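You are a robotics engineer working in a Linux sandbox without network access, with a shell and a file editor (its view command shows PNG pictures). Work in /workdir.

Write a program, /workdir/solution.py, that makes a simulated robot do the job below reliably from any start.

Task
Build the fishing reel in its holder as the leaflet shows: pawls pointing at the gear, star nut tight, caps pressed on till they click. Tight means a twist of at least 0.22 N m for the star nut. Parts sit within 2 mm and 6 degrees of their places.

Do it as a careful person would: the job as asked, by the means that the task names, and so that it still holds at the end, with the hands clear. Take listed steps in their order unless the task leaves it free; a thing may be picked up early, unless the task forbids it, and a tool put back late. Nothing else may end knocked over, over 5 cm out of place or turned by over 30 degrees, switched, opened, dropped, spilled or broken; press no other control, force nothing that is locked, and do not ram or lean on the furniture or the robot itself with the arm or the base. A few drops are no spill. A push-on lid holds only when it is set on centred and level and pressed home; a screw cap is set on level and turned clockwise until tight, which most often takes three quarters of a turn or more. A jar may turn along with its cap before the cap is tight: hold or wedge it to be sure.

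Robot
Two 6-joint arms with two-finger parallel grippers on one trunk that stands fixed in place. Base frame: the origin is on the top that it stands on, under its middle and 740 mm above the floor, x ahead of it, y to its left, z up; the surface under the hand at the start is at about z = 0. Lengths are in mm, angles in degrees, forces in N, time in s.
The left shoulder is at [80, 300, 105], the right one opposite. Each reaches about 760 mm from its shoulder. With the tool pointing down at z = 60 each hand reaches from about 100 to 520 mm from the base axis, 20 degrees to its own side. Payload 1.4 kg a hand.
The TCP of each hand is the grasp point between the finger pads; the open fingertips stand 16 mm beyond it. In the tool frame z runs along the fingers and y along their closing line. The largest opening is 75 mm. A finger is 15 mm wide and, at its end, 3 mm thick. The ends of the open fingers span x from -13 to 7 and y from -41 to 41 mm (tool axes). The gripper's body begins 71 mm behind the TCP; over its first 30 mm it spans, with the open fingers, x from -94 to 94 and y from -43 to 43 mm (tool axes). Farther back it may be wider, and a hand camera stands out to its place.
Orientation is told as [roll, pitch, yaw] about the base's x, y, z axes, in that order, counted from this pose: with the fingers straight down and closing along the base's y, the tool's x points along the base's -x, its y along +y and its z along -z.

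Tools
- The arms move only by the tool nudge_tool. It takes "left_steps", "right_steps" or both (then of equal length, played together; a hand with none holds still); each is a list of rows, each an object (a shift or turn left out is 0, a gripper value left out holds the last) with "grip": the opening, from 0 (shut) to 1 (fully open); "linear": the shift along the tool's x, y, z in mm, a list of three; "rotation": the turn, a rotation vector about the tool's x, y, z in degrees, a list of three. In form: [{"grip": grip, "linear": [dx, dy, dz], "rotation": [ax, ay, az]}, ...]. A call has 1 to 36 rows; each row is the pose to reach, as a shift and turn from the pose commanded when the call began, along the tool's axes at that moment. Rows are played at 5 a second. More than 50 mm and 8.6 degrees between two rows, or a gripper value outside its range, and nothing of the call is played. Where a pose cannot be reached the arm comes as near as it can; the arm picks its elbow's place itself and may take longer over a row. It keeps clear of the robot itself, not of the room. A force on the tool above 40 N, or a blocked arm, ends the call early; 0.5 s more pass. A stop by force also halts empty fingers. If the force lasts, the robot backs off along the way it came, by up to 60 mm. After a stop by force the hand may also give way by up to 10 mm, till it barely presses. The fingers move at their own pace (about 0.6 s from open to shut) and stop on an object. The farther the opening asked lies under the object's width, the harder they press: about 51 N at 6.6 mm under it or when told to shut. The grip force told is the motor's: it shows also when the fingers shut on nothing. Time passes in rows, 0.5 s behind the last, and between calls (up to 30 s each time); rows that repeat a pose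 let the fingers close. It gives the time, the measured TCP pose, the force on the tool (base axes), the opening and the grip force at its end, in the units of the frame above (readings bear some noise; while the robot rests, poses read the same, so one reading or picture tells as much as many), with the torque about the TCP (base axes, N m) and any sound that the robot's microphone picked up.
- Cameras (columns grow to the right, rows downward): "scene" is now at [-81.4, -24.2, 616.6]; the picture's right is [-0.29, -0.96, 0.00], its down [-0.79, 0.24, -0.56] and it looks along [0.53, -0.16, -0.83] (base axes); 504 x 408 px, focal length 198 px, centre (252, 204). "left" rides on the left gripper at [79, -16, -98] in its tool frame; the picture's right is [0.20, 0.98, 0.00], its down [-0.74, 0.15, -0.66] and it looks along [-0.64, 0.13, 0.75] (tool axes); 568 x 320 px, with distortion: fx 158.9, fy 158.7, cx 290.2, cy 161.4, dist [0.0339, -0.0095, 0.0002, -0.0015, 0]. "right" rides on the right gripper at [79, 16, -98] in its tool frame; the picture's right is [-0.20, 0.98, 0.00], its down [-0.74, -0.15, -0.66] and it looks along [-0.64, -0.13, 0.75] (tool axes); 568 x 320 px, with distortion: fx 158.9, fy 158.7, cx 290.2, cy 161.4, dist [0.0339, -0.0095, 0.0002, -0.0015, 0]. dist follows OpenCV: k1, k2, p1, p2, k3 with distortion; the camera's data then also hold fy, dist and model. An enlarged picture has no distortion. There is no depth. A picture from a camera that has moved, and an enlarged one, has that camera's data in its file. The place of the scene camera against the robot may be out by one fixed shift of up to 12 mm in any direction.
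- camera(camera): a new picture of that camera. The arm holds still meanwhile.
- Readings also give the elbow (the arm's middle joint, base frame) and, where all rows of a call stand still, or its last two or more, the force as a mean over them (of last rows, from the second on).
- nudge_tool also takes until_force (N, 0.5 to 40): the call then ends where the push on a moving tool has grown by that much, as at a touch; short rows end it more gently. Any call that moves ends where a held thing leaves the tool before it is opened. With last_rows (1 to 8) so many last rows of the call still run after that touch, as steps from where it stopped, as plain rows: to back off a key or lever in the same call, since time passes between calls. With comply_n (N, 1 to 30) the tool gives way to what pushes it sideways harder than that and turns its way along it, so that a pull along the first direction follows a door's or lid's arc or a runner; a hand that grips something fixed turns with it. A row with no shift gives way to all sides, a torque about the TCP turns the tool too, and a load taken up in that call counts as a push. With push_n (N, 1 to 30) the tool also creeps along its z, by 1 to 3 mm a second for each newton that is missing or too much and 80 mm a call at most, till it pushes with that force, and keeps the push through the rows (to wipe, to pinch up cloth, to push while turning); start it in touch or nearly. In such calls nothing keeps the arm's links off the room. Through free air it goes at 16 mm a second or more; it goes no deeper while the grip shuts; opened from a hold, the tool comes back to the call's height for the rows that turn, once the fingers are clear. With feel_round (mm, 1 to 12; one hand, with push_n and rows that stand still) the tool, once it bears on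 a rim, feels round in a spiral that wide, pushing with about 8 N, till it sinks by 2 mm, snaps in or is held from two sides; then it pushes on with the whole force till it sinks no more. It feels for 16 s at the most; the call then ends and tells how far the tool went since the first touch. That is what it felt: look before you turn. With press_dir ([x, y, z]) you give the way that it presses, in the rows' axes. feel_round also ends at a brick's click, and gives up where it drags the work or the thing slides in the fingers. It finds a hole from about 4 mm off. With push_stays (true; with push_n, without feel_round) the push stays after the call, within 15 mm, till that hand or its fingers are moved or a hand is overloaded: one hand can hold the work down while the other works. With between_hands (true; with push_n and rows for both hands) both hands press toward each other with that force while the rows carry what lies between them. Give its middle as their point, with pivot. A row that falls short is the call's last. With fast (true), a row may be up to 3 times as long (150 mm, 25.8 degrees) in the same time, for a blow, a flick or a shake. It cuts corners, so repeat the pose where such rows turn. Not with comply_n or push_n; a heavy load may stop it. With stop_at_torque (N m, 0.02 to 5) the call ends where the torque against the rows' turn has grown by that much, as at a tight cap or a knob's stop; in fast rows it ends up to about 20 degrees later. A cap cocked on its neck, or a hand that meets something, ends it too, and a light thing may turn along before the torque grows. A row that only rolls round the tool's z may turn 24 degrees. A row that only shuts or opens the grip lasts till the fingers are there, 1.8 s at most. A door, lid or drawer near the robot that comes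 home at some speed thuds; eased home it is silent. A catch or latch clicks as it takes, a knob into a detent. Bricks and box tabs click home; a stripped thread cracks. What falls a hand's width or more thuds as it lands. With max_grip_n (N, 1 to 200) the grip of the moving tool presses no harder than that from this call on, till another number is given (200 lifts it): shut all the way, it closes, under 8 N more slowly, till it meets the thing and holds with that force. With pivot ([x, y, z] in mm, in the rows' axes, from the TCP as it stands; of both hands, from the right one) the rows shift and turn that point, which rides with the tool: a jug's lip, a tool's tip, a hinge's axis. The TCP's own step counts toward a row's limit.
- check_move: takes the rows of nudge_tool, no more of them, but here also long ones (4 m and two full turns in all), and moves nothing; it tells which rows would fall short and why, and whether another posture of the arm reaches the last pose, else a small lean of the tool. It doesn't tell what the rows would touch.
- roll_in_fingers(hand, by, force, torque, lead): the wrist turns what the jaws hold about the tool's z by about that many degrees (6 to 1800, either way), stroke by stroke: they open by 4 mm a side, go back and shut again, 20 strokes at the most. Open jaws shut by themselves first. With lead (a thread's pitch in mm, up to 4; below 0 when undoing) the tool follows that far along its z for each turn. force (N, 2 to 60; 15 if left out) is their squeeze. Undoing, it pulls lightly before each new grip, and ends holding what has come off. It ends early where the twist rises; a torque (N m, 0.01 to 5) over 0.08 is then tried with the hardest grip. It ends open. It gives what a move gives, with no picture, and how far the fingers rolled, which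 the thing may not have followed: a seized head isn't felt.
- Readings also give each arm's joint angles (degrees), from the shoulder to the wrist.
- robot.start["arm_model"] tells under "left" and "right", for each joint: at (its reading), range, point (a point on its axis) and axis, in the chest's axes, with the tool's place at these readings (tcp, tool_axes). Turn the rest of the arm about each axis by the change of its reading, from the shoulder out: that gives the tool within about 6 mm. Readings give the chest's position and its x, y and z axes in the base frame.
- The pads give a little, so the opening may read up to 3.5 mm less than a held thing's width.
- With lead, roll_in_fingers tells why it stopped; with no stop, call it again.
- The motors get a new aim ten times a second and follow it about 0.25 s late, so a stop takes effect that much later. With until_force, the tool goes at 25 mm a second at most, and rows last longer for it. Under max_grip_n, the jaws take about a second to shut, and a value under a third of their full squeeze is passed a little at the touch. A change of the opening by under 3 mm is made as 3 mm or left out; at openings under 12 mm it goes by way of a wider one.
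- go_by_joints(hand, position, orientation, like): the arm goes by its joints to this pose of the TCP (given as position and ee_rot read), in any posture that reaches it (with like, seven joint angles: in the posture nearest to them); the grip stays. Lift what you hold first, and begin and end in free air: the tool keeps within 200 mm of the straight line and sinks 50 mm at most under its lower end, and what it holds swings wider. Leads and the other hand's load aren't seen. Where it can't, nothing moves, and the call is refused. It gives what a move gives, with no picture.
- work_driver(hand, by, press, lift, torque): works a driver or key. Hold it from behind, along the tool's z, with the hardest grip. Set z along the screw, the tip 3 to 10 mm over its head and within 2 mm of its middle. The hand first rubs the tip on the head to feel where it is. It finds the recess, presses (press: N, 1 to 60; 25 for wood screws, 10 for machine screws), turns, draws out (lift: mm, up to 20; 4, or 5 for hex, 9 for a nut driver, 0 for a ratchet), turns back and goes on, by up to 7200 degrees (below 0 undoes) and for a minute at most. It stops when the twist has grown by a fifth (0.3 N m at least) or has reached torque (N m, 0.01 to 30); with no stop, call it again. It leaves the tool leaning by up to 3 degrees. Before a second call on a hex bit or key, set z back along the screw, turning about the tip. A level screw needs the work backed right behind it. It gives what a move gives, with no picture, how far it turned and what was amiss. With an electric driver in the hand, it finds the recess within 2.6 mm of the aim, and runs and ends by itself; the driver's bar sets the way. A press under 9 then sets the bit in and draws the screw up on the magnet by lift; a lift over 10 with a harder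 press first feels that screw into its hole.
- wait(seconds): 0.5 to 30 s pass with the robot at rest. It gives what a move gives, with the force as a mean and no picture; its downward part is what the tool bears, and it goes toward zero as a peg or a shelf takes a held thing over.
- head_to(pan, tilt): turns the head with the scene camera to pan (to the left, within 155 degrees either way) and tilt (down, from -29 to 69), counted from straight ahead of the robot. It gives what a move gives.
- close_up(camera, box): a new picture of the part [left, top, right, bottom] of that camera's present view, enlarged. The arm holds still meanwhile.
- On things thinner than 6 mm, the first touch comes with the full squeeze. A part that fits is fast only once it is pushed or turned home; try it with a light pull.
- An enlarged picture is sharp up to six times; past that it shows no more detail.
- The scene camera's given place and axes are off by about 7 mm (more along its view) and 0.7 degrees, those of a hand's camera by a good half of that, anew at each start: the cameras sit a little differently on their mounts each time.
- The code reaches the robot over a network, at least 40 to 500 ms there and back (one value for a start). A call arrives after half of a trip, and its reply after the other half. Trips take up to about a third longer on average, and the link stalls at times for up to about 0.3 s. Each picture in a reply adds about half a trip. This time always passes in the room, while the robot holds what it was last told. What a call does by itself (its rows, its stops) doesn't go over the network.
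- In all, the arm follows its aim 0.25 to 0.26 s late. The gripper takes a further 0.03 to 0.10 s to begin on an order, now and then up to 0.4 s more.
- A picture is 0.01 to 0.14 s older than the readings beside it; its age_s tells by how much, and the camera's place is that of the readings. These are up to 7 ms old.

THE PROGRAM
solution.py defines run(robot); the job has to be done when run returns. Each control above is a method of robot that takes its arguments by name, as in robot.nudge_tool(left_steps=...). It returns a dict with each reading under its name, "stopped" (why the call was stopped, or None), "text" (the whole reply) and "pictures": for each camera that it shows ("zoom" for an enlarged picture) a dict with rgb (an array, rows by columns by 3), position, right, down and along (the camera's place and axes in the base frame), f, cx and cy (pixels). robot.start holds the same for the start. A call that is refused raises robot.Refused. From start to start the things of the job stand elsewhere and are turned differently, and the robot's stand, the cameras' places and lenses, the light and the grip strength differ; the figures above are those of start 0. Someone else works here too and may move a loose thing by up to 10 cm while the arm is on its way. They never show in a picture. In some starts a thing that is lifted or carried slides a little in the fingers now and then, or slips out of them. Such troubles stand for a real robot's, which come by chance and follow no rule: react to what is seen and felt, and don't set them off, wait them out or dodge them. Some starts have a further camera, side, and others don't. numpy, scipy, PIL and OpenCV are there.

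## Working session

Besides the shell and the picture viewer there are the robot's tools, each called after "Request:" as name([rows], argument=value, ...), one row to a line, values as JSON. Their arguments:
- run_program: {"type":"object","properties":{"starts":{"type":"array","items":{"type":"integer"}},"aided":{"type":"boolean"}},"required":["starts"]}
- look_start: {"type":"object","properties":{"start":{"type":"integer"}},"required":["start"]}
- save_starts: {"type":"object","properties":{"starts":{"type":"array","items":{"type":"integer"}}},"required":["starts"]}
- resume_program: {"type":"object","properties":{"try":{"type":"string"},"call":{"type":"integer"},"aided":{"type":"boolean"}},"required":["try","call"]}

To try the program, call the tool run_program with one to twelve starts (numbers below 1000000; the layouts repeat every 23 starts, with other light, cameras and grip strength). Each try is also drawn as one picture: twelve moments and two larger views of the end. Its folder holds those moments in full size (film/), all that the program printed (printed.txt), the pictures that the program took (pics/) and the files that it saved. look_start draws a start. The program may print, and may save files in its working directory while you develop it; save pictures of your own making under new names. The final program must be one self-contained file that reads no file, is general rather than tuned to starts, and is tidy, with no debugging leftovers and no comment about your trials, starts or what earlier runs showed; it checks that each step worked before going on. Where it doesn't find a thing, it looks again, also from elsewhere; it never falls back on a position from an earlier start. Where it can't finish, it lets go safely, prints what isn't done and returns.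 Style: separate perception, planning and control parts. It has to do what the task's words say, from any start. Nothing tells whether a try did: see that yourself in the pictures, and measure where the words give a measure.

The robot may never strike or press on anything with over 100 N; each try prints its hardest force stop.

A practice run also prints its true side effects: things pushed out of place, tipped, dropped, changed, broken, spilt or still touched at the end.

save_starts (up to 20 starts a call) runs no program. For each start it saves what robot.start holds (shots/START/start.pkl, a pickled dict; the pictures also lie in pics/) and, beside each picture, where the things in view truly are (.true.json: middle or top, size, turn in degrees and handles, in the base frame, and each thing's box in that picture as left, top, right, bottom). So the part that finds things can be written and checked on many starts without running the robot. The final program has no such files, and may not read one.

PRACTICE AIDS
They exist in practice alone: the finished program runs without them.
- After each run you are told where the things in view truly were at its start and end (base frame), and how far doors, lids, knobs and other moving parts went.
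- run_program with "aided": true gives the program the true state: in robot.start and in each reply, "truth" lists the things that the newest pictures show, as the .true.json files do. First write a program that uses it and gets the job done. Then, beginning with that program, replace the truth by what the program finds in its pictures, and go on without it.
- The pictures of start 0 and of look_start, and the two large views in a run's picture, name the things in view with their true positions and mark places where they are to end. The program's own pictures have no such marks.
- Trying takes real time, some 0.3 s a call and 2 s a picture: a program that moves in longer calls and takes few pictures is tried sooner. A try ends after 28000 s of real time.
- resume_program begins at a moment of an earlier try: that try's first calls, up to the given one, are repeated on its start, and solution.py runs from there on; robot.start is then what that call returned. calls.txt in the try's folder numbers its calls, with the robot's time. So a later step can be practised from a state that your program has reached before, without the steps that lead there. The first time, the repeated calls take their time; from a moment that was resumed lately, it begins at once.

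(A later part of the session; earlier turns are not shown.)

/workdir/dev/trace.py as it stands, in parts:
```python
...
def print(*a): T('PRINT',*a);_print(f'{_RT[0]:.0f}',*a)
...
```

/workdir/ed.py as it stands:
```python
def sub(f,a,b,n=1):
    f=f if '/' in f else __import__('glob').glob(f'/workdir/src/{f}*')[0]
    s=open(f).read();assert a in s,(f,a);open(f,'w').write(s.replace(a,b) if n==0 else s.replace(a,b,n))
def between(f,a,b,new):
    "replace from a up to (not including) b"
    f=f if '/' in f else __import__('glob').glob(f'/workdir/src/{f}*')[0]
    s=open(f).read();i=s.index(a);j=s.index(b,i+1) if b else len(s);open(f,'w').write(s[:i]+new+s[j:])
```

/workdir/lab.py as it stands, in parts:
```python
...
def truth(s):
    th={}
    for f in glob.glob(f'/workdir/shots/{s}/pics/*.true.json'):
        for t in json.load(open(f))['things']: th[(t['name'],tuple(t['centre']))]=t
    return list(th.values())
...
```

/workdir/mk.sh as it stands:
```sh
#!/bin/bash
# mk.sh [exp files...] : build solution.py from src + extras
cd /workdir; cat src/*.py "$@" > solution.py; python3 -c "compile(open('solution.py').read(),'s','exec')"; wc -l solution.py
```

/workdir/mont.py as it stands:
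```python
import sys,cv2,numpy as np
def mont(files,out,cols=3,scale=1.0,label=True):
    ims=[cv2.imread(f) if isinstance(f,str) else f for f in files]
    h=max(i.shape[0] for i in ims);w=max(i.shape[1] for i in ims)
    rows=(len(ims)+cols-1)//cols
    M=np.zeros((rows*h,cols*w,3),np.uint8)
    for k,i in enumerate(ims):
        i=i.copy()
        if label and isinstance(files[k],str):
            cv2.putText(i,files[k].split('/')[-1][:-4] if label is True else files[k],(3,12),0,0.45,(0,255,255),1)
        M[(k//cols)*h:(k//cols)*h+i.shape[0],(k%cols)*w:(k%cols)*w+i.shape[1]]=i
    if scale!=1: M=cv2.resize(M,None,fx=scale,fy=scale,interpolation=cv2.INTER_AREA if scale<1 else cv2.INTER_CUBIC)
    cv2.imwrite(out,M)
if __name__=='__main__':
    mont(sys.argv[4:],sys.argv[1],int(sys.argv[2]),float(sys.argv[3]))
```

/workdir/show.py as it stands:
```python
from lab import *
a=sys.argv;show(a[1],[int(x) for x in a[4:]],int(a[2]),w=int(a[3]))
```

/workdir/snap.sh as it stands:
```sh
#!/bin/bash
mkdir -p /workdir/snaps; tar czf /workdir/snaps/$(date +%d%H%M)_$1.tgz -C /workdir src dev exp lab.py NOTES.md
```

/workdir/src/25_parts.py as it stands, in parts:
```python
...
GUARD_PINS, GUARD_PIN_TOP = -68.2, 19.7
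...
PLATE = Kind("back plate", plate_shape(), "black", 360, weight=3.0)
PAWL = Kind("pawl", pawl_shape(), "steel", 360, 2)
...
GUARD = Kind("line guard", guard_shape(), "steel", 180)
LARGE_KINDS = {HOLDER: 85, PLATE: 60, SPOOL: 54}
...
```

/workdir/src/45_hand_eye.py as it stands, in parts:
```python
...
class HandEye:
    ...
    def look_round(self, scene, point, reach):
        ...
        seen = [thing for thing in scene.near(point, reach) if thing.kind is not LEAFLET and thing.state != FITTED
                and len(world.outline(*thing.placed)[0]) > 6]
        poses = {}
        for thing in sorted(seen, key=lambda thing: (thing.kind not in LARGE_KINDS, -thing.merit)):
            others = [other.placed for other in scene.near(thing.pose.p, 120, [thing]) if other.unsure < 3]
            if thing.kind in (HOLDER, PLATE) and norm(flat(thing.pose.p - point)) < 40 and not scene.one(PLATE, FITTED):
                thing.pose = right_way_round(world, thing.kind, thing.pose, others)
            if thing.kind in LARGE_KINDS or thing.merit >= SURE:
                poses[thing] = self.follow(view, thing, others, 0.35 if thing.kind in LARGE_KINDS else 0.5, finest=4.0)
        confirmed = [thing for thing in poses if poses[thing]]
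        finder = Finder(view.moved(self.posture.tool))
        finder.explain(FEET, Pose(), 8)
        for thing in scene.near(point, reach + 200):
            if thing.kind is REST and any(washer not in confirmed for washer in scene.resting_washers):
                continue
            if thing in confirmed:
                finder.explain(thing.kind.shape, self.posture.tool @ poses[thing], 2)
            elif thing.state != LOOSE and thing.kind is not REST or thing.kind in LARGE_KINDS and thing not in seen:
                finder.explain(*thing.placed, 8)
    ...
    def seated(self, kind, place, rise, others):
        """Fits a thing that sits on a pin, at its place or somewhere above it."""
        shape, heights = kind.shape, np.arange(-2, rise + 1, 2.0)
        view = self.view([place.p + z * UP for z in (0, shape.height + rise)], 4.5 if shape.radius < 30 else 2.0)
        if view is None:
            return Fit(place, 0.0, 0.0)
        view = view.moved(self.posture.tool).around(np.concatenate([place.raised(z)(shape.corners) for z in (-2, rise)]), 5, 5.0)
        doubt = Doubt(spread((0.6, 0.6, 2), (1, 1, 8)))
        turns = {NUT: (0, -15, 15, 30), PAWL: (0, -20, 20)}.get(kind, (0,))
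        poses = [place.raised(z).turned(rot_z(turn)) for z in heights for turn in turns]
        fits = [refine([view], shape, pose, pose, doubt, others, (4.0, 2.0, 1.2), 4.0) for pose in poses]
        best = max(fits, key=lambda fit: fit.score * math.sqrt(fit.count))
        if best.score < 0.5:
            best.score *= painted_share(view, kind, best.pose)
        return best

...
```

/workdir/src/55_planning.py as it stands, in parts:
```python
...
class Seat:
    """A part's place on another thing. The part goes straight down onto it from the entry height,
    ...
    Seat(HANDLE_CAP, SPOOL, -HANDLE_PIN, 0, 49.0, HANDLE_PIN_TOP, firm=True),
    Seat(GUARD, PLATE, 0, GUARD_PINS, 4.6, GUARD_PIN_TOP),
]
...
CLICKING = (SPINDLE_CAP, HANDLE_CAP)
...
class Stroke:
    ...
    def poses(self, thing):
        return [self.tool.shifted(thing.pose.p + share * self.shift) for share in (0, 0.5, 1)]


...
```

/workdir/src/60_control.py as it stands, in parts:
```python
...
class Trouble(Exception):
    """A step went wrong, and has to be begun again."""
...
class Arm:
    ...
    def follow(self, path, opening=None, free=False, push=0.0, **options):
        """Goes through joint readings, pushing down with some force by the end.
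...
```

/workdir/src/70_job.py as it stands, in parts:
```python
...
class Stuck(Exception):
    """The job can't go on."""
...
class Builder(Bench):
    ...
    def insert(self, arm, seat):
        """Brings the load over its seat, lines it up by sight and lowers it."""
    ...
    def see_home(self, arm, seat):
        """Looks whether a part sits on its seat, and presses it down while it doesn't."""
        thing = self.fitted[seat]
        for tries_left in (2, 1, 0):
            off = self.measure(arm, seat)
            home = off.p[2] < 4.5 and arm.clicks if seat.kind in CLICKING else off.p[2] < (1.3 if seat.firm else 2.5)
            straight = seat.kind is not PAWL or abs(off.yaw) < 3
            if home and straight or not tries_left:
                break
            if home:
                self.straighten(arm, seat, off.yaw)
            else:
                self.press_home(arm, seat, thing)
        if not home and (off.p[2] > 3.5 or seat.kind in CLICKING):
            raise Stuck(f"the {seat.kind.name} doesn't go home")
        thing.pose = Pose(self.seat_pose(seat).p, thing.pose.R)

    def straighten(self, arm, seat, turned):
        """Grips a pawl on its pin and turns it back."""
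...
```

```bash
cd /workdir && cat > /tmp/e.py <<'E'
import sys;sys.path.insert(0,'/workdir')
from ed import *
sub('45',"PAWL: (0, -20, 20)}","PAWL: range(0, 360, 20)}")
sub('45',"""                poses[thing] = self.follow(view, thing, others, 0.35 if thing.kind in LARGE_KINDS else 0.5, finest=4.0)
""","""                poses[thing] = self.follow(view, thing, others, 0.35 if thing.kind in LARGE_KINDS else 0.5,
                                           yaw_play=85.0 if thing.kind is PAWL else 3.0, finest=4.0)
""")
E
python3 /tmp/e.py; grep -h "MEASURE.*guard" runs/042_*/trace.txt runs/041_*/trace.txt | cut -c1-120 | head -40; grep -n "MEASURE.*guard" runs/042_start124/trace.txt runs/042_start116/trace.txt runs/042_start136/trace.txt; python3 show.py 042_start124 2 800 554
```

```text
1541.0  MEASURE #517 line guard 0.69 425 [-0.4 -0.7  2.1] -0.20 0.70 rival 0.29
1589.0  MEASURE #551 line guard 0.71 409 [-0.4  1.   2.1] 0.20 0.70 rival 0.40
2156.0  MEASURE #524 line guard 0.71 314 [ 0.5 -0.1  0.5] 0.20 0.80 rival 0.45
2335.4  MEASURE #554 line guard 0.69 423 [-0.5  1.2  2.9] 0.20 0.70 rival 0.30
2363.8  MEASURE #562 line guard 0.68 360 [-0.6  1.   3.1] -0.10 0.20 rival 0.36
2391.5  MEASURE #569 line guard 0.68 360 [-0.8  1.1  3.1] -0.00 0.20 rival 0.36
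1586.1  MEASURE #565 line guard 0.69 414 [-0.1  0.9  3.2] 0.20 0.70 rival 0.38
1605.8  MEASURE #572 line guard 0.69 349 [-0.1  0.8  2.4] -0.10 0.10 rival 0.41
1910.7  MEASURE #572 line guard 0.70 440 [-0.7 -0.7  2.4] 0.30 2.40 rival 0.29
2110.3  MEASURE #562 line guard 0.59 415 [0.3 1.  2.8] -0.10 0.70 rival 0.28
2131.6  MEASURE #569 line guard 0.60 340 [0.7 1.  2.5] 1.30 0.40 rival 0.32
1822.7  MEASURE #563 line guard 0.66 415 [-0.1 -1.2  2.4] -0.40 0.90 rival 0.31
1898.8  MEASURE #559 line guard 0.65 449 [0.1 1.  2.3] -0.20 0.50 rival 0.36
2070.1  MEASURE #574 line guard 0.69 429 [-0.2 -0.5  2.2] -0.30 0.50 rival 0.41
2353.3  MEASURE #612 line guard 0.71 405 [-0.6  1.2  3. ] 0.50 0.70 rival 0.35
2374.9  MEASURE #619 line guard 0.71 348 [-0.7  1.1  2.8] -0.10 0.30 rival 0.39
2392.1  MEASURE #626 line guard 0.71 358 [-0.8  1.2  2.9] 0.00 0.20 rival 0.38
1860.4  MEASURE #532 line guard 0.64 412 [-0.5  1.1  3.2] 0.10 0.50 rival 0.30
1880.7  MEASURE #539 line guard 0.64 352 [-0.9  1.   2.9] -0.20 0.30 rival 0.35
1900.6  MEASURE #546 line guard 0.63 343 [-1.  1.  3.] 0.10 0.30 rival 0.33
1442.7  MEASURE #513 line guard 0.67 395 [-0.6  1.1  3.1] 0.10 0.80 rival 0.33
1462.2  MEASURE #520 line guard 0.66 341 [-1.1  1.   3.3] -0.10 0.40 rival 0.37
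1480.0  MEASURE #527 line guard 0.66 341 [-1.1  0.9  3.2] 0.10 0.40 rival 0.37
1497.5  MEASURE #530 line guard 0.68 441 [-0.7  1.   3.3] -0.00 0.70 rival 0.29
1515.0  MEASURE #537 line guard 0.56 331 [-1.4  0.6  1.1] 0.20 0.70 rival 0.40
1824.6  MEASURE #543 line guard 0.69 428 [ 0.5 -0.9  2.9] 0.30 0.40 rival 0.31
1846.3  MEASURE #551 line guard 0.67 352 [ 0.8 -1.1  2.8] 0.10 0.30 rival 0.38
1864.5  MEASURE #558 line guard 0.67 355 [ 0.8 -1.1  2.8] -0.10 0.40 rival 0.38
1633.4  MEASURE #530 line guard 0.69 422 [0.4 0.7 2.5] -0.20 0.80 rival 0.32
2844.6  MEASURE #583 line guard 0.68 409 [ 0.4 -1.1  3.1] 0.10 0.40 rival 0.31
2869.6  MEASURE #591 line guard 0.68 338 [ 0.4 -1.   2.8] 0.00 0.10 rival 0.36
2892.8  MEASURE #598 line guard 0.68 347 [ 0.5 -1.   2.7] -0.10 0.10 rival 0.36
2218.3  MEASURE #569 line guard 0.62 393 [0.3 1.4 2.7] -0.10 1.30 rival 0.30
2244.1  MEASURE #576 line guard 0.61 333 [-0.1  1.1  2. ] -0.00 0.60 rival 0.37
2538.4  MEASURE #620 line guard 0.66 395 [-0.1  0.9  2.7] -0.00 0.80 rival 0.31
2557.3  MEASURE #627 line guard 0.56 310 [-1.6  0.5  1.2] 0.50 0.60 rival 0.39
1672.0  MEASURE #547 line guard 0.69 322 [-0.4 -0.3  1. ] 0.50 0.90 rival 0.44
4624.6  MEASURE #828 line guard 0.31 409 [ 0.2 -0.   1. ] 8.40 0.70 rival 0.22
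runs/042_start124/trace.txt:1810:2335.4  MEASURE #554 line guard 0.69 423 [-0.5  1.2  2.9] 0.20 0.70 rival 0.30
runs/042_start124/trace.txt:1830:2363.8  MEASURE #562 line guard 0.68 360 [-0.6  1.   3.1] -0.10 0.20 rival 0.36
runs/042_start124/trace.txt:1850:2391.5  MEASURE #569 line guard 0.68 360 [-0.8  1.1  3.1] -0.00 0.20 rival 0.36
runs/042_start116/trace.txt:1662:1541.0  MEASURE #517 line guard 0.69 425 [-0.4 -0.7  2.1] -0.20 0.70 rival 0.29
runs/042_start136/trace.txt:1724:1898.8  MEASURE #559 line guard 0.65 449 [0.1 1.  2.3] -0.20 0.50 rival 0.36
```

View /workdir/v/a.png

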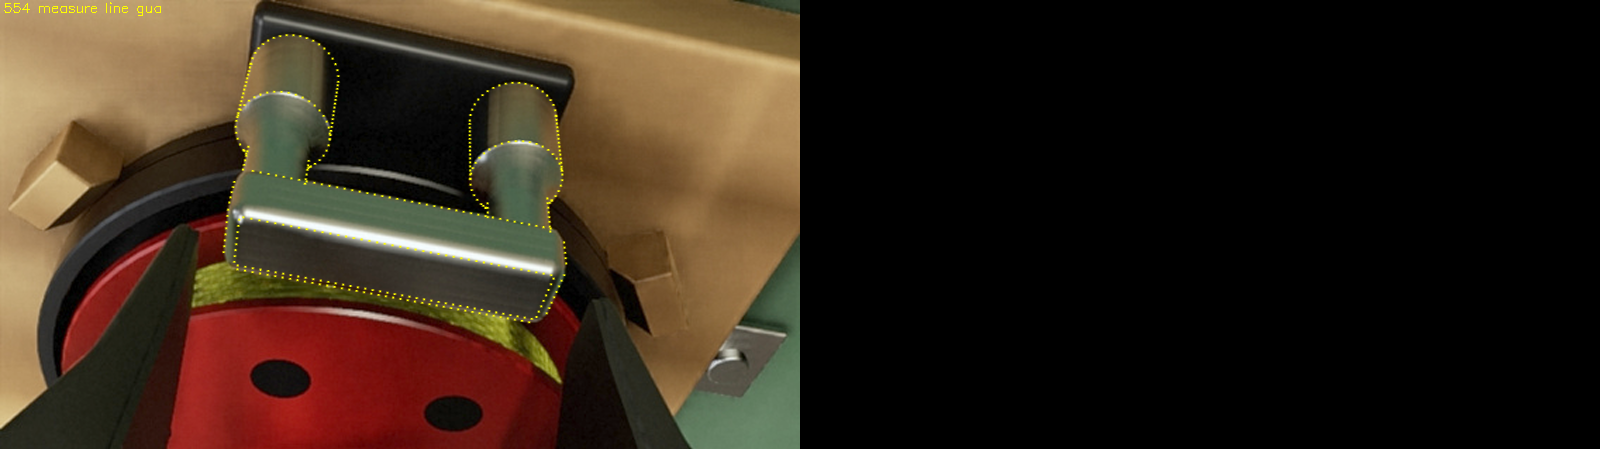

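```bash
cd /workdir && grep -h "TRUTH line guard" runs/042_start124/trace.txt | tail -8; python3 - <<'E'
from lab import *
for t in truth(1):
    if 'guard' in t['name'] or 'back plate' in t['name']: print(t)
E
for r in runs/042_*; do grep -h "TRUTH line guard" $r/trace.txt | tail -1;  grep -h "TRUTH reel back" $r/trace.txt | tail -1; grep -h "TRUTH spindle cap" $r/trace.txt | tail -1; done 2>/dev/null
```

```text
2304.1       TRUTH line guard (311.0, 215.0, 144.0) 44.00
2307.8       TRUTH line guard (309.0, 216.0, 69.0) 44.00
2310.2       TRUTH line guard (308.0, 216.0, 63.0) 44.00 tilt 1
2313.8       TRUTH line guard (309.0, 216.0, 59.0) 44.00 tilt 1
2317.6       TRUTH line guard (308.0, 216.0, 59.0) 44.00 tilt 1
2321.4       TRUTH line guard (309.0, 215.0, 51.0) 44.00 tilt 1
2323.4       TRUTH line guard (309.0, 215.0, 45.0) 44.00 tilt 1
2332.0       TRUTH line guard (309.0, 215.0, 44.0) 44.00
{'name': 'reel back plate', 'centre': [142.0, -58.0, 49.0], 'size': [120.0, 162.0, 98.0], 'yaw': -1.0, 'tilt': 0, 'foot_top_z': [0.0, 98.0]}
{'name': 'line guard', 'centre': [432.0, 88.0, 21.0], 'size': [50.0, 14.0, 41.0], 'yaw': -158.0, 'tilt': 0, 'foot_top_z': [0.0, 41.0], 'box': [85, 70, 151, 122]}
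1538.5       TRUTH line guard (217.0, -177.0, 44.0) 89.00
1154.5       TRUTH reel back plate (289.0, -180.0, 67.0) -91.00
1232.0       TRUTH spindle cap (285.0, -179.0, 115.0) -118.00
 421.8       TRUTH reel back plate (359.0, 163.0, 67.0) -135.00
1586.6       TRUTH line guard (217.0, 119.0, 44.0) 90.00
1354.2       TRUTH reel back plate (289.0, 119.0, 67.0) -90.00
1354.2       TRUTH spindle cap (285.0, 119.0, 115.0) -16.00
2151.7       TRUTH line guard (217.0, -179.0, 44.0) 89.00
1725.0       TRUTH reel back plate (288.0, -180.0, 67.0) -90.00
2153.1       TRUTH spindle cap (285.0, -180.0, 115.0) -172.00
2332.0       TRUTH line guard (309.0, 215.0, 44.0) 44.00
1800.5       TRUTH reel back plate (359.0, 164.0, 67.0) -135.00
1940.7       TRUTH spindle cap (356.0, 167.0, 115.0) -155.00
1583.6       TRUTH line guard (310.0, 216.0, 44.0) 44.00
1139.7       TRUTH reel back plate (360.0, 164.0, 67.0) -136.00
1300.8       TRUTH spindle cap (357.0, 167.0, 115.0) -137.00
1908.2       TRUTH line guard (311.0, 287.0, 44.0) -136.00
1299.7       TRUTH reel back plate (360.0, 235.0, 67.0) -136.00
1594.9       TRUTH spindle cap (358.0, 238.0, 115.0) -105.00
2110.3       TRUTH line guard (353.0, -258.0, 44.0) -44.00
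2110.3       TRUTH reel back plate (403.0, -206.0, 67.0) -44.00
2117.5       TRUTH spindle cap (400.0, -209.0, 115.0) -5.00
1820.3       TRUTH line guard (351.0, -255.0, 44.0) -46.00
1160.9       TRUTH reel back plate (402.0, -205.0, 67.0) -46.00
1558.7       TRUTH spindle cap (400.0, -208.0, 115.0) 138.00
1896.3       TRUTH line guard (218.0, -179.0, 44.0) 89.00
1381.6       TRUTH reel back plate (290.0, -179.0, 67.0) -91.00
1432.4       TRUTH spindle cap (286.0, -180.0, 115.0) 71.00
2067.2       TRUTH line guard (217.0, 122.0, 44.0) 89.00
1425.5       TRUTH reel back plate (289.0, 121.0, 67.0) -91.00
1580.2       TRUTH spindle cap (285.0, 121.0, 115.0) -4.00
```

```bash
cd /workdir && python3 - <<'E'
from ed import *
sub('55',"Seat(GUARD, PLATE, 0, GUARD_PINS, 4.6, GUARD_PIN_TOP)","Seat(GUARD, PLATE, 0, GUARD_PINS, 5.8, GUARD_PIN_TOP)")
sub('70',"""        if not home and (off.p[2] > 3.5 or seat.kind in CLICKING):
            raise Stuck(f"the {seat.kind.name} doesn't go home")
""","""        if not home and (off.p[2] > 3.5 or seat.kind in CLICKING):
            raise Stuck(f"the {seat.kind.name} doesn't go home")
        if not straight and abs(off.yaw) > 7:
            raise Trouble("the pawl doesn't point at the gear")
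""")
E
sed -n 1,72p src/55_planning.py; grep -n "^def sight_errors" -A22 src/30_vision.py src/40_finding.py src/35_cameras.py | cut -d- -f3- | head -40
```

```text
# ======================================================================================================
# Planning: how each part is held, where it goes, and how the arm gets there
# ======================================================================================================

PARKED, ASIDE = (100, 300, 215, 26), (0, 200, 205, 26)
OFF_FEET, OFF_MAST, OFF_SHOULDER, OFF_OTHER_ARM = 8.0, 10.0, 14.0, 26.0
STROKE_CLEARANCE = 22.0
CRAMPED_REACH, SHORTEST_STROKE_REACH, EASY_REACH = 200.0, 450.0, 640.0
UPRIGHT_LEANS = (10, 17, 3, 24, -8)
LEANS = UPRIGHT_LEANS + (31, 38, 44)
LONG_LEANS = LEANS + (47, 50, 54, 58, 62, 66, 70, -16, -24, -32)
RIGHTING_LEANS = (-34, -28, -22, 35, 41, 47)
DRAWN = (PAWL, GEAR, BEARING, PRESSURE_PLATE, SLEEVE, NUT, SPINDLE_CAP, HANDLE, HANDLE_CAP)
SLANT_LOOKS = (35, 75), (55, 110), (85, 145), (130, 150), (190, 170), (260, 200)
STEEP_LOOKS = (-35, 55), (-45, 85), (-10, 60), (20, 75)
ALL_WAYS = tuple(range(0, 360, 15))


class Hold:
    """A way to hold a kind: the hand's directions in the part's frame, the part's width between the fingers,
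    the height of the fingertips' lowest corner on it, and the height of what they can touch first, if anything."""

    def __init__(self, ways, width, height=0.0, floor=0.0, force=200.0):
        self.ways, self.width, self.height, self.floor, self.force = ways, width, height, floor, force

    def clearance(self, kind):
        """How far above its grip the hand is clear of the part."""
        return kind.shape.height - self.height + 10

    def tool(self, way, lean):
        """The tool's pose in the part's frame."""
        axes = tool_axes(way, lean)
        tips = 0.06 * lean * heading(way) + (self.height + 6.4 * abs(math.sin(math.radians(lean)))) * UP
        return Pose(tips - FINGERTIP * axes[:, 2], axes)


HOLDS = {
    PLATE: [Hold(ALL_WAYS, 12, 45, None), Hold(ALL_WAYS, 12, 60, None)],
    PAWL: [Hold(tuple(half + k for half in (0, 180) for k in (-24, -12, 0, 12, 24)), 14.8, 3.0)],
    GEAR: [Hold(tuple(11.25 + 22.5 * k for k in range(16)), 36.3)],
    BEARING: [Hold(ALL_WAYS, 24, 0.8)],
    SPOOL: [Hold(ALL_WAYS, 35.8, 23.65, 23.65)],
    WASHER: [Hold(ALL_WAYS, 34, -2.0, None, 12.0), Hold(ALL_WAYS, 34, force=12.0)],
    PRESSURE_PLATE: [Hold(ALL_WAYS, 34)],
    SLEEVE: [Hold(ALL_WAYS, 20)],
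    NUT: [Hold(tuple(range(30, 360, 60)), 44, 1.5)],
    SPINDLE_CAP: [Hold(ALL_WAYS, 19, 1.5)],
    HANDLE: [Hold(ALL_WAYS, 18, 9, None), Hold(ALL_WAYS, 18, 16, None)],
    HANDLE_CAP: [Hold(ALL_WAYS, 16, 1.5)],
    GUARD: [Hold((0, 180), 11.8, 28, None), Hold((90, 270), 45.6, 30, None)],
    LYING_GUARD: [Hold((0, 180), 45.6, 1.5)],
    UPENDED_GUARD: [Hold((0, 180), 50, 28, None)],
    LYING_PAWL: [Hold((0, 180), 16.5)],
    **{kind: [Hold((0, 180), kind.shape.height, kind.shape.height / 2 - 6)] for kind in LYING_ROUNDS},
    **{kind: [Hold(ALL_WAYS, 2 * kind.shape.radius, 3.0)] for kind in UPENDED_CAPS},
}
SPANNER_HOLD = Hold(tuple(range(0, 360, 60)), 38, -1.5)
PRESSING_GAPS = {PLATE: 0, PAWL: 10, GEAR: 17, BEARING: 16, SPOOL: 28, WASHER: 20, PRESSURE_PLATE: 20, SLEEVE: 15.5,
                 SPINDLE_CAP: 0, HANDLE: 11.5, HANDLE_CAP: 0, GUARD: 0}


class Seat:
    """A part's place on another thing. The part goes straight down onto it from the entry height,
    and may be let go up to the drop above it. A firm seat is a push fit."""

    def __init__(self, kind, base, x, y, z, entry, yaw=0.0, drop=0.0, firm=False):
        self.kind, self.base, self.pose = kind, base, Pose.upright(x, y, z, yaw)
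        self.rise, self.drop, self.firm = entry - z, drop, firm


SEATS = [
src/30_vision.py:187:def sight_errors(view, shape, pose, others):
    """How far a shape's small errors may mislead a fit: most along the line of sight, and the more the less shows of it.

    Returns the point of the shape's axis that this is told about, the general covariance and that along the line.
    """
    points = view.outline(shape, pose, 12.0, others)[0]
    points = points if len(points) > 5 else pose(shape.corners)
    middle = pose((0, 0, pose.inverse()(points)[:, 2].mean()))
    ray = np.concatenate([unit(points.mean(0) - view.pose.p), np.zeros(3)])
    width = math.sqrt(2 * abs(np.linalg.eigvalsh(np.cov(np.cross(points, ray[:3]).T))[1]))
    coarseness = norm(middle - view.pose.p) / max(width, 5.0)
    return middle, spread(0.1, 0.1 + 0.06 * coarseness), np.outer(ray, ray) * (0.2 * coarseness) ** 2


class Doubt:
    """How far a pose may be off what is expected; its turns are about the given point of its own frame."""

    def __init__(self, covariance, about=(0, 0, 0)):
        self.information, self.about = np.linalg.inv(covariance), np.array(about, float)


class Fit:
    def __init__(self, pose, score, count, information=None):
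```

```bash
cd /workdir && cat src/60_control.py
```

```text
# ======================================================================================================
# Control: moving an arm
# ======================================================================================================

FULL_OPENING = 75.0
USUAL_TRAIL = np.array([0.2, 0.62, 0.38, 0.3, 0.43, 0.22])
MOST_SAG = np.array([0.15, 1.0, 1.0, 1.0, 0.4, 0.3])
JOINT_STIFFNESS = np.array([80.0, 80.0, 80.0, 10.0, 10.0, 10.0])


class Trouble(Exception):
    """A step went wrong, and has to be begun again."""


class Slip(Trouble):
    """The load has left the fingers."""


SETBACKS = (Trouble, ArithmeticError, ValueError, IndexError, cv2.error)  # a poor view may leave nothing to compute with


class Arm:
    """Moves one arm. Friction makes each joint trail its aim, so the aim is put ahead by what was seen of that."""

    def __init__(self, robot, side):
        self.robot, self.side = robot, side
        self.posture = Posture(side, robot.start)
        self.linkage = self.posture.linkage
        self.eye = HandEye(robot, self.posture)
        self.aim = self.posture.read.copy()
        self.trail = USUAL_TRAIL * [[-1], [1]]
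        self.aim_known, self.squeezing = True, False
        self.way_back, self.answers = [], {}
        self.push = 0.0
        self.clicks = 0
        self.reply = robot.start
        self.load = self.grasp = self.partner = None

    @property
    def tool(self):
        return self.posture.tool

    @property
    def gap(self):
        return self.posture.gap

    @property
    def parked(self):
        return bool(np.abs(self.posture.read - self.linkage.station(*PARKED)).max() < 6)

    def note(self, reply):
        self.reply = reply
        self.posture.note(reply)
        self.clicks += any(sound in reply["text"] for sound in ("click", "snap"))
        if self.load:
            self.load.pose = self.tool @ self.grasp.part

    def rows(self, aims, opening=None):
        """Joint aims as rows, with turns that go on steadily past half a turn."""
        back, turn, rows = self.linkage.tool(self.aim).inverse(), np.zeros(3), []
        for step in (back @ self.linkage.tool(aim) for aim in aims):
            short = rotation_vector(step.R)
            turn = short if norm(short - turn) < 180 else short - 360 * unit(short)
            rows.append({"linear": step.p.tolist(), "rotation": turn.tolist()})
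        if opening is not None:
            rows[0]["grip"] = float(np.clip(opening / FULL_OPENING, 0, 1))
        return {self.side + "_steps": rows}

    def verdict(self, stations):
        """What the robot says of a way through some joint readings, with the fingers as they stand; nothing moves."""
        aims = [self.aim] + [joints + self.trail.mean(0) for joints in stations]
        aims = np.concatenate([np.linspace(a, b, 1 + 35 // len(stations))[1:] for a, b in zip(aims, aims[1:])] + [aims[-1:]])
        try:
            return self.robot.check_move(**self.rows(aims))["text"]
        except self.robot.Refused:
            return ""

    def may_pass(self, stations):
        return not stations or "would meet" not in self.verdict(stations)

    def may_reach(self, joints):
        """Whether the robot lets the arm stand like this, once the other arm is parked."""
        key = (*np.round(joints / 2), round(self.gap / 5), self.partner.parked)
        if key not in self.answers:
            text = self.verdict([joints])
            self.answers[key] = "no clear posture" not in text or "other arm" in text and not self.partner.parked
        return self.answers[key]

    def play(self, aims, opening=None, **options):
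        """Plays rows of joint aims; tells whether all were played."""
        aims = np.clip(aims, LOWEST_JOINTS + 0.3, HIGHEST_JOINTS - 0.3)
        aims[:, 2] = np.maximum(aims[:, 2], FOREARM_BEND + 1)
        for batch in np.split(aims, range(36, len(aims), 36)):
            try:
                self.note(self.robot.nudge_tool(**self.rows(batch, opening), **options))
            except self.robot.Refused as refusal:
                raise Trouble(f"a move was refused: {refusal}") from None
            passed, self.aim = [self.aim, *batch], batch[-1]
            refused = re.search(r"as far as the arm can: row (\d+)", self.reply["text"])
            stopped = refused or self.reply["stopped"]
            if self.reply["stopped"]:
                self.lose_aim()
                self.partner.lose_aim()
            elif refused:
                self.posture.shun(passed[int(refused[1])])
                self.lose_aim()
                self.find_aim(passed[max(int(refused[1]) - 2, 0)])
            if self.load and (self.gap < self.grasp.hold.width - 6 or "left the tool" in self.reply["text"]):
                raise Slip(f"the {self.load.kind.name} slipped out of the fingers")
            if stopped:
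                return False
        return True

    def follow(self, path, opening=None, free=False, push=0.0, **options):
        """Goes through joint readings, pushing down with some force by the end.

        After a slow move through free air, it notes how far each joint trails.
        """
        self.find_aim()
        middle, half = self.trail.mean(0), (self.trail[1] - self.trail[0]) / 2
        lead, last, aims = np.clip((self.ahead - middle) / half, -1, 1), self.posture.read, []
        for joints, force in zip(path, np.linspace(self.push, push, len(path) + 1)[1:]):
            lead, last = np.clip(lead + (joints - last) / 0.06, -1, 1), joints
            aims.append(joints + middle + lead * half + self.bend(joints, force))
        self.push = push
        done = self.play(self.in_steps(aims + aims[-1:]), opening, **options)
        if done and free and not push:
            surprise = np.clip(self.ahead - middle - lead * half, -0.3, 0.3) * (np.abs(lead) > 0.99)
            middle = np.clip(middle + 0.25 * surprise, -MOST_SAG, MOST_SAG)
            half = np.clip(half + 0.2 * surprise * lead, 0.4 * USUAL_TRAIL, 2.5 * USUAL_TRAIL)
            self.trail = middle + half * [[-1], [1]]
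        return done

    @property
    def ahead(self):
        """How far the aim is ahead of the joints, apart from what the load and the push need."""
        return self.aim - self.posture.read - self.bend(self.posture.read, self.push)

    def bend(self, joints, push):
        """How far the aim has to be ahead of the joints for the hand to bear its load and push down with a force."""
        force = (self.load.kind.weight if self.load else 0.0) - push
        levers = np.degrees(self.linkage.twist(joints, self.linkage.tool(joints)((0, 0, 12)))[2]) / 1000
        return np.degrees(levers * force / JOINT_STIFFNESS)

    def in_steps(self, aims):
        """Puts in rows where two aims lie too far apart."""
        rows = [self.aim]
        for aim in aims:
            for count in itertools.count(2):
                between = np.linspace(rows[-1], aim, count)
                poses = [self.linkage.tool(joints) for joints in between]
                if all(norm(a.p - b.p) < 46 and a.turn_to(b) < 8 for a, b in zip(poses, poses[1:])):
                    break
            rows += list(between[1:])
        return np.array(rows[1:])

    def travel(self, stations, pace=40.0):
        """Goes by the joints from station to station, slowing down at each."""
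        path = [self.posture.read]
        for last, station in zip(path + stations, stations):
            poses = [self.linkage.tool(joints) for joints in np.linspace(last, station, 7)]
            rows = sum(max(norm(a.p - b.p) / pace, a.turn_to(b) / 7.0) for a, b in zip(poses, poses[1:]))
            if rows > 0.02:
                share = np.linspace(0, 1, 2 + math.ceil(1.25 * rows))[1:]
                share = share - np.sin(2 * math.pi * share) / (8 * math.pi)
                path += [last + part * (station - last) for part in share]
        done = self.follow(path[1:] or path)
        misses = np.abs(path - self.posture.read).max(1)
        self.way_back = path[misses.argmin()::-1]
        if done and misses[-1] > 6:
            self.lose_aim()
        if not done or misses[-1] > 6:
            self.posture.shun(self.posture.read, path[-1])
            raise Trouble("the arm was stopped on its way")

    def slide(self, tool, pace=8.0, opening=None, free=True, push=0.0):
        """Takes the tool straight to a pose, by so many mm a row."""
        start = self.tool
        count = max(1, math.ceil(max(norm(tool.p - start.p) / pace, start.turn_to(tool) / 5)))
        shares_of_way = list(np.linspace(0, 1, count + 1)[1:-1]) + [1 - 0.3 / count] * (count > 1) + [1.0]
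        return self.follow([self.posture.nearest_joints(start.toward(tool, share))[0] for share in shares_of_way],
                           opening, free and pace <= 10, push)

    def swing(self, tool, about, angle, push=0.0, **options):
        """Turns the tool from a pose about an upright axis."""
        angles = np.linspace(0, angle, 1 + math.ceil(abs(angle) / 7.5))[1:]
        path = [self.posture.nearest_joints(tool.turned(rot_z(a), about))[0] for a in angles]
        return not path or self.follow(path, push=push, **options)

    @property
    def twist(self):
        """The torque against a clockwise turn."""
        return float(self.reply[self.side + "_ft_torque"][2])

    def settle(self, tool, point=(0, 0, FINGERTIP), within=0.45, tries=4):
        """Goes to a pose again and again, till a point of the tool lies right above or at its place; tells if it got near."""
        for attempt in range(tries + 2):
            miss = tool(point) - self.tool(point)
            near = norm(miss[:2]) < within + 2.5
            if near and (attempt >= tries or norm(miss[:2]) < within and abs(miss[2]) < max(within, 1.2)
                         and self.tool.turn_to(tool) < max(within, 0.8)):
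                return True
            if attempt == tries:
                self.lose_aim()
            self.slide(tool)
        return norm(flat(tool(point) - self.tool(point))) < within + 2.5

    def lower(self, tool, step=9.0):
        """Sinks to a pose by short steps; tells whether nothing held the hand or its load up."""
        for _ in range(30):
            height = max(self.tool.p[2] - tool.p[2] - step, 0.0)
            self.slide(tool.raised(height), 5.0, free=False)
            if self.tool.p[2] - tool.p[2] - height > (3.5 if height == 0 else 0.6 * step):
                return False
            if height == 0:
                return True
        return False

    def touch_down(self, tool, beyond=8.0):
        """Sinks through a pose till the hand or its load is held up; tells whether it was."""
        for depth in np.arange(2.5, beyond + 0.1, 2.0):
            if not self.slide(tool.raised(-depth), 4.0, free=False):
                break
            if self.tool.p[2] - (tool.p[2] - depth) > 1.7:
                return True
        return False

    def press(self, tool, firmest, beyond=3.0):
        """Goes down the line through a pose, pushing the harder the less it sinks, till it sinks no more or there is a click."""
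        push, clicks = 0.0, self.clicks
        for _ in range(40):
            before = self.tool.p[2]
            if not self.slide(tool.raised(before - 6 - tool.p[2]), 3.0, free=False, push=push) or self.clicks > clicks:
                return
            sunk, off = before - self.tool.p[2], self.tool.p - tool.p
            if sunk < 0.4 and push >= firmest or off[2] < -beyond or norm(off[:2]) > 7:
                return
            push = min(push + max(5 - sunk, 0.0), firmest)

    def relax(self):
        """Aims the joints at where they are."""
        self.push = 0.0
        self.play(self.in_steps(list(np.linspace(self.aim, self.posture.read + self.trail.mean(0), 3)[1:])))

    def open(self, opening):
        for _ in range(2):
            if self.squeezing or abs(self.gap - opening) > 2:
                self.squeezing = False
                self.play(np.array([self.aim] * 2), opening)

    def close(self, hold):
        """Shuts the fingers for a hold, and gives them time if they are slow; tells whether they stop at its width."""
        self.squeezing = True
        self.play(np.array([self.aim] * 3), 0.0, max_grip_n=hold.force)
        for _ in range(3):
            if self.gap > hold.width + 0.8:
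                self.note(self.robot.wait(seconds=0.7))
        return -4.5 < self.gap - hold.width < 0.8

    def lose_aim(self):
        self.aim, self.aim_known, self.push = self.posture.read.copy(), False, 0.0

    def find_aim(self, joints=None):
        """After a stop the aim is not known exactly; an absolute move to where the hand is, or near by, sets it anew."""
        if not self.aim_known:
            joints = self.aim if joints is None else joints
            aim = self.linkage.tool(joints)
            axes = aim.R @ TOOL_DOWN
            angles = [bearing_of((axes[2, 2], axes[2, 1])), -math.degrees(math.asin(axes[2, 0])), bearing_of(axes[:, 0])]
            with contextlib.suppress(self.robot.Refused):
                self.note(self.robot.go_by_joints(hand=self.side, position=aim.p.tolist(), orientation=angles,
                                                  like=list(self.reply[self.side + "_joint angles"])))
                self.aim, self.aim_known = joints, True
```

```bash
cd /workdir && ./mk.sh dev/trace.py && cat mk_all.sh && time ./mk_all.sh 13 7 2 5 9 0 && cut -c1-160 v/mock_all.txt | tail -50
```

```text
3439 solution.py
#!/bin/bash
export OMP_NUM_THREADS=1 OPENBLAS_NUM_THREADS=1
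echo "$@" | tr ' ' '\n' | xargs -P2 -n1 python3 mock.py > v/mock_all.txt 2>&1
13 OK holder r [320, 553] grips 11 down pawl handl hi []  cpu 50
7 OK holder r [325, 552] grips 11 down back  pawl gear hi []  cpu 59
5 OK holder r [609, 356] grips 11 down press sleev star  spind line  hi []  cpu 53
2 OK holder r [264, 516] grips 13 down pawl spool beari hi []  cpu 65
9 OK holder r [324, 550] grips 11 down pawl gear beari hi []  cpu 58
0 OK holder r [612, 352] grips 11 down spool sleev spind handl hi ['cork washer31']  cpu 54
real	2m51.161s
user	5m38.914s
sys	0m0.864s
```

```bash
cd /workdir && ./snap.sh ctx17a; df -h . | tail -1; du -sh runs
```

```text
/dev/vda        252G   13G   69G  16% /
11G	runs
```

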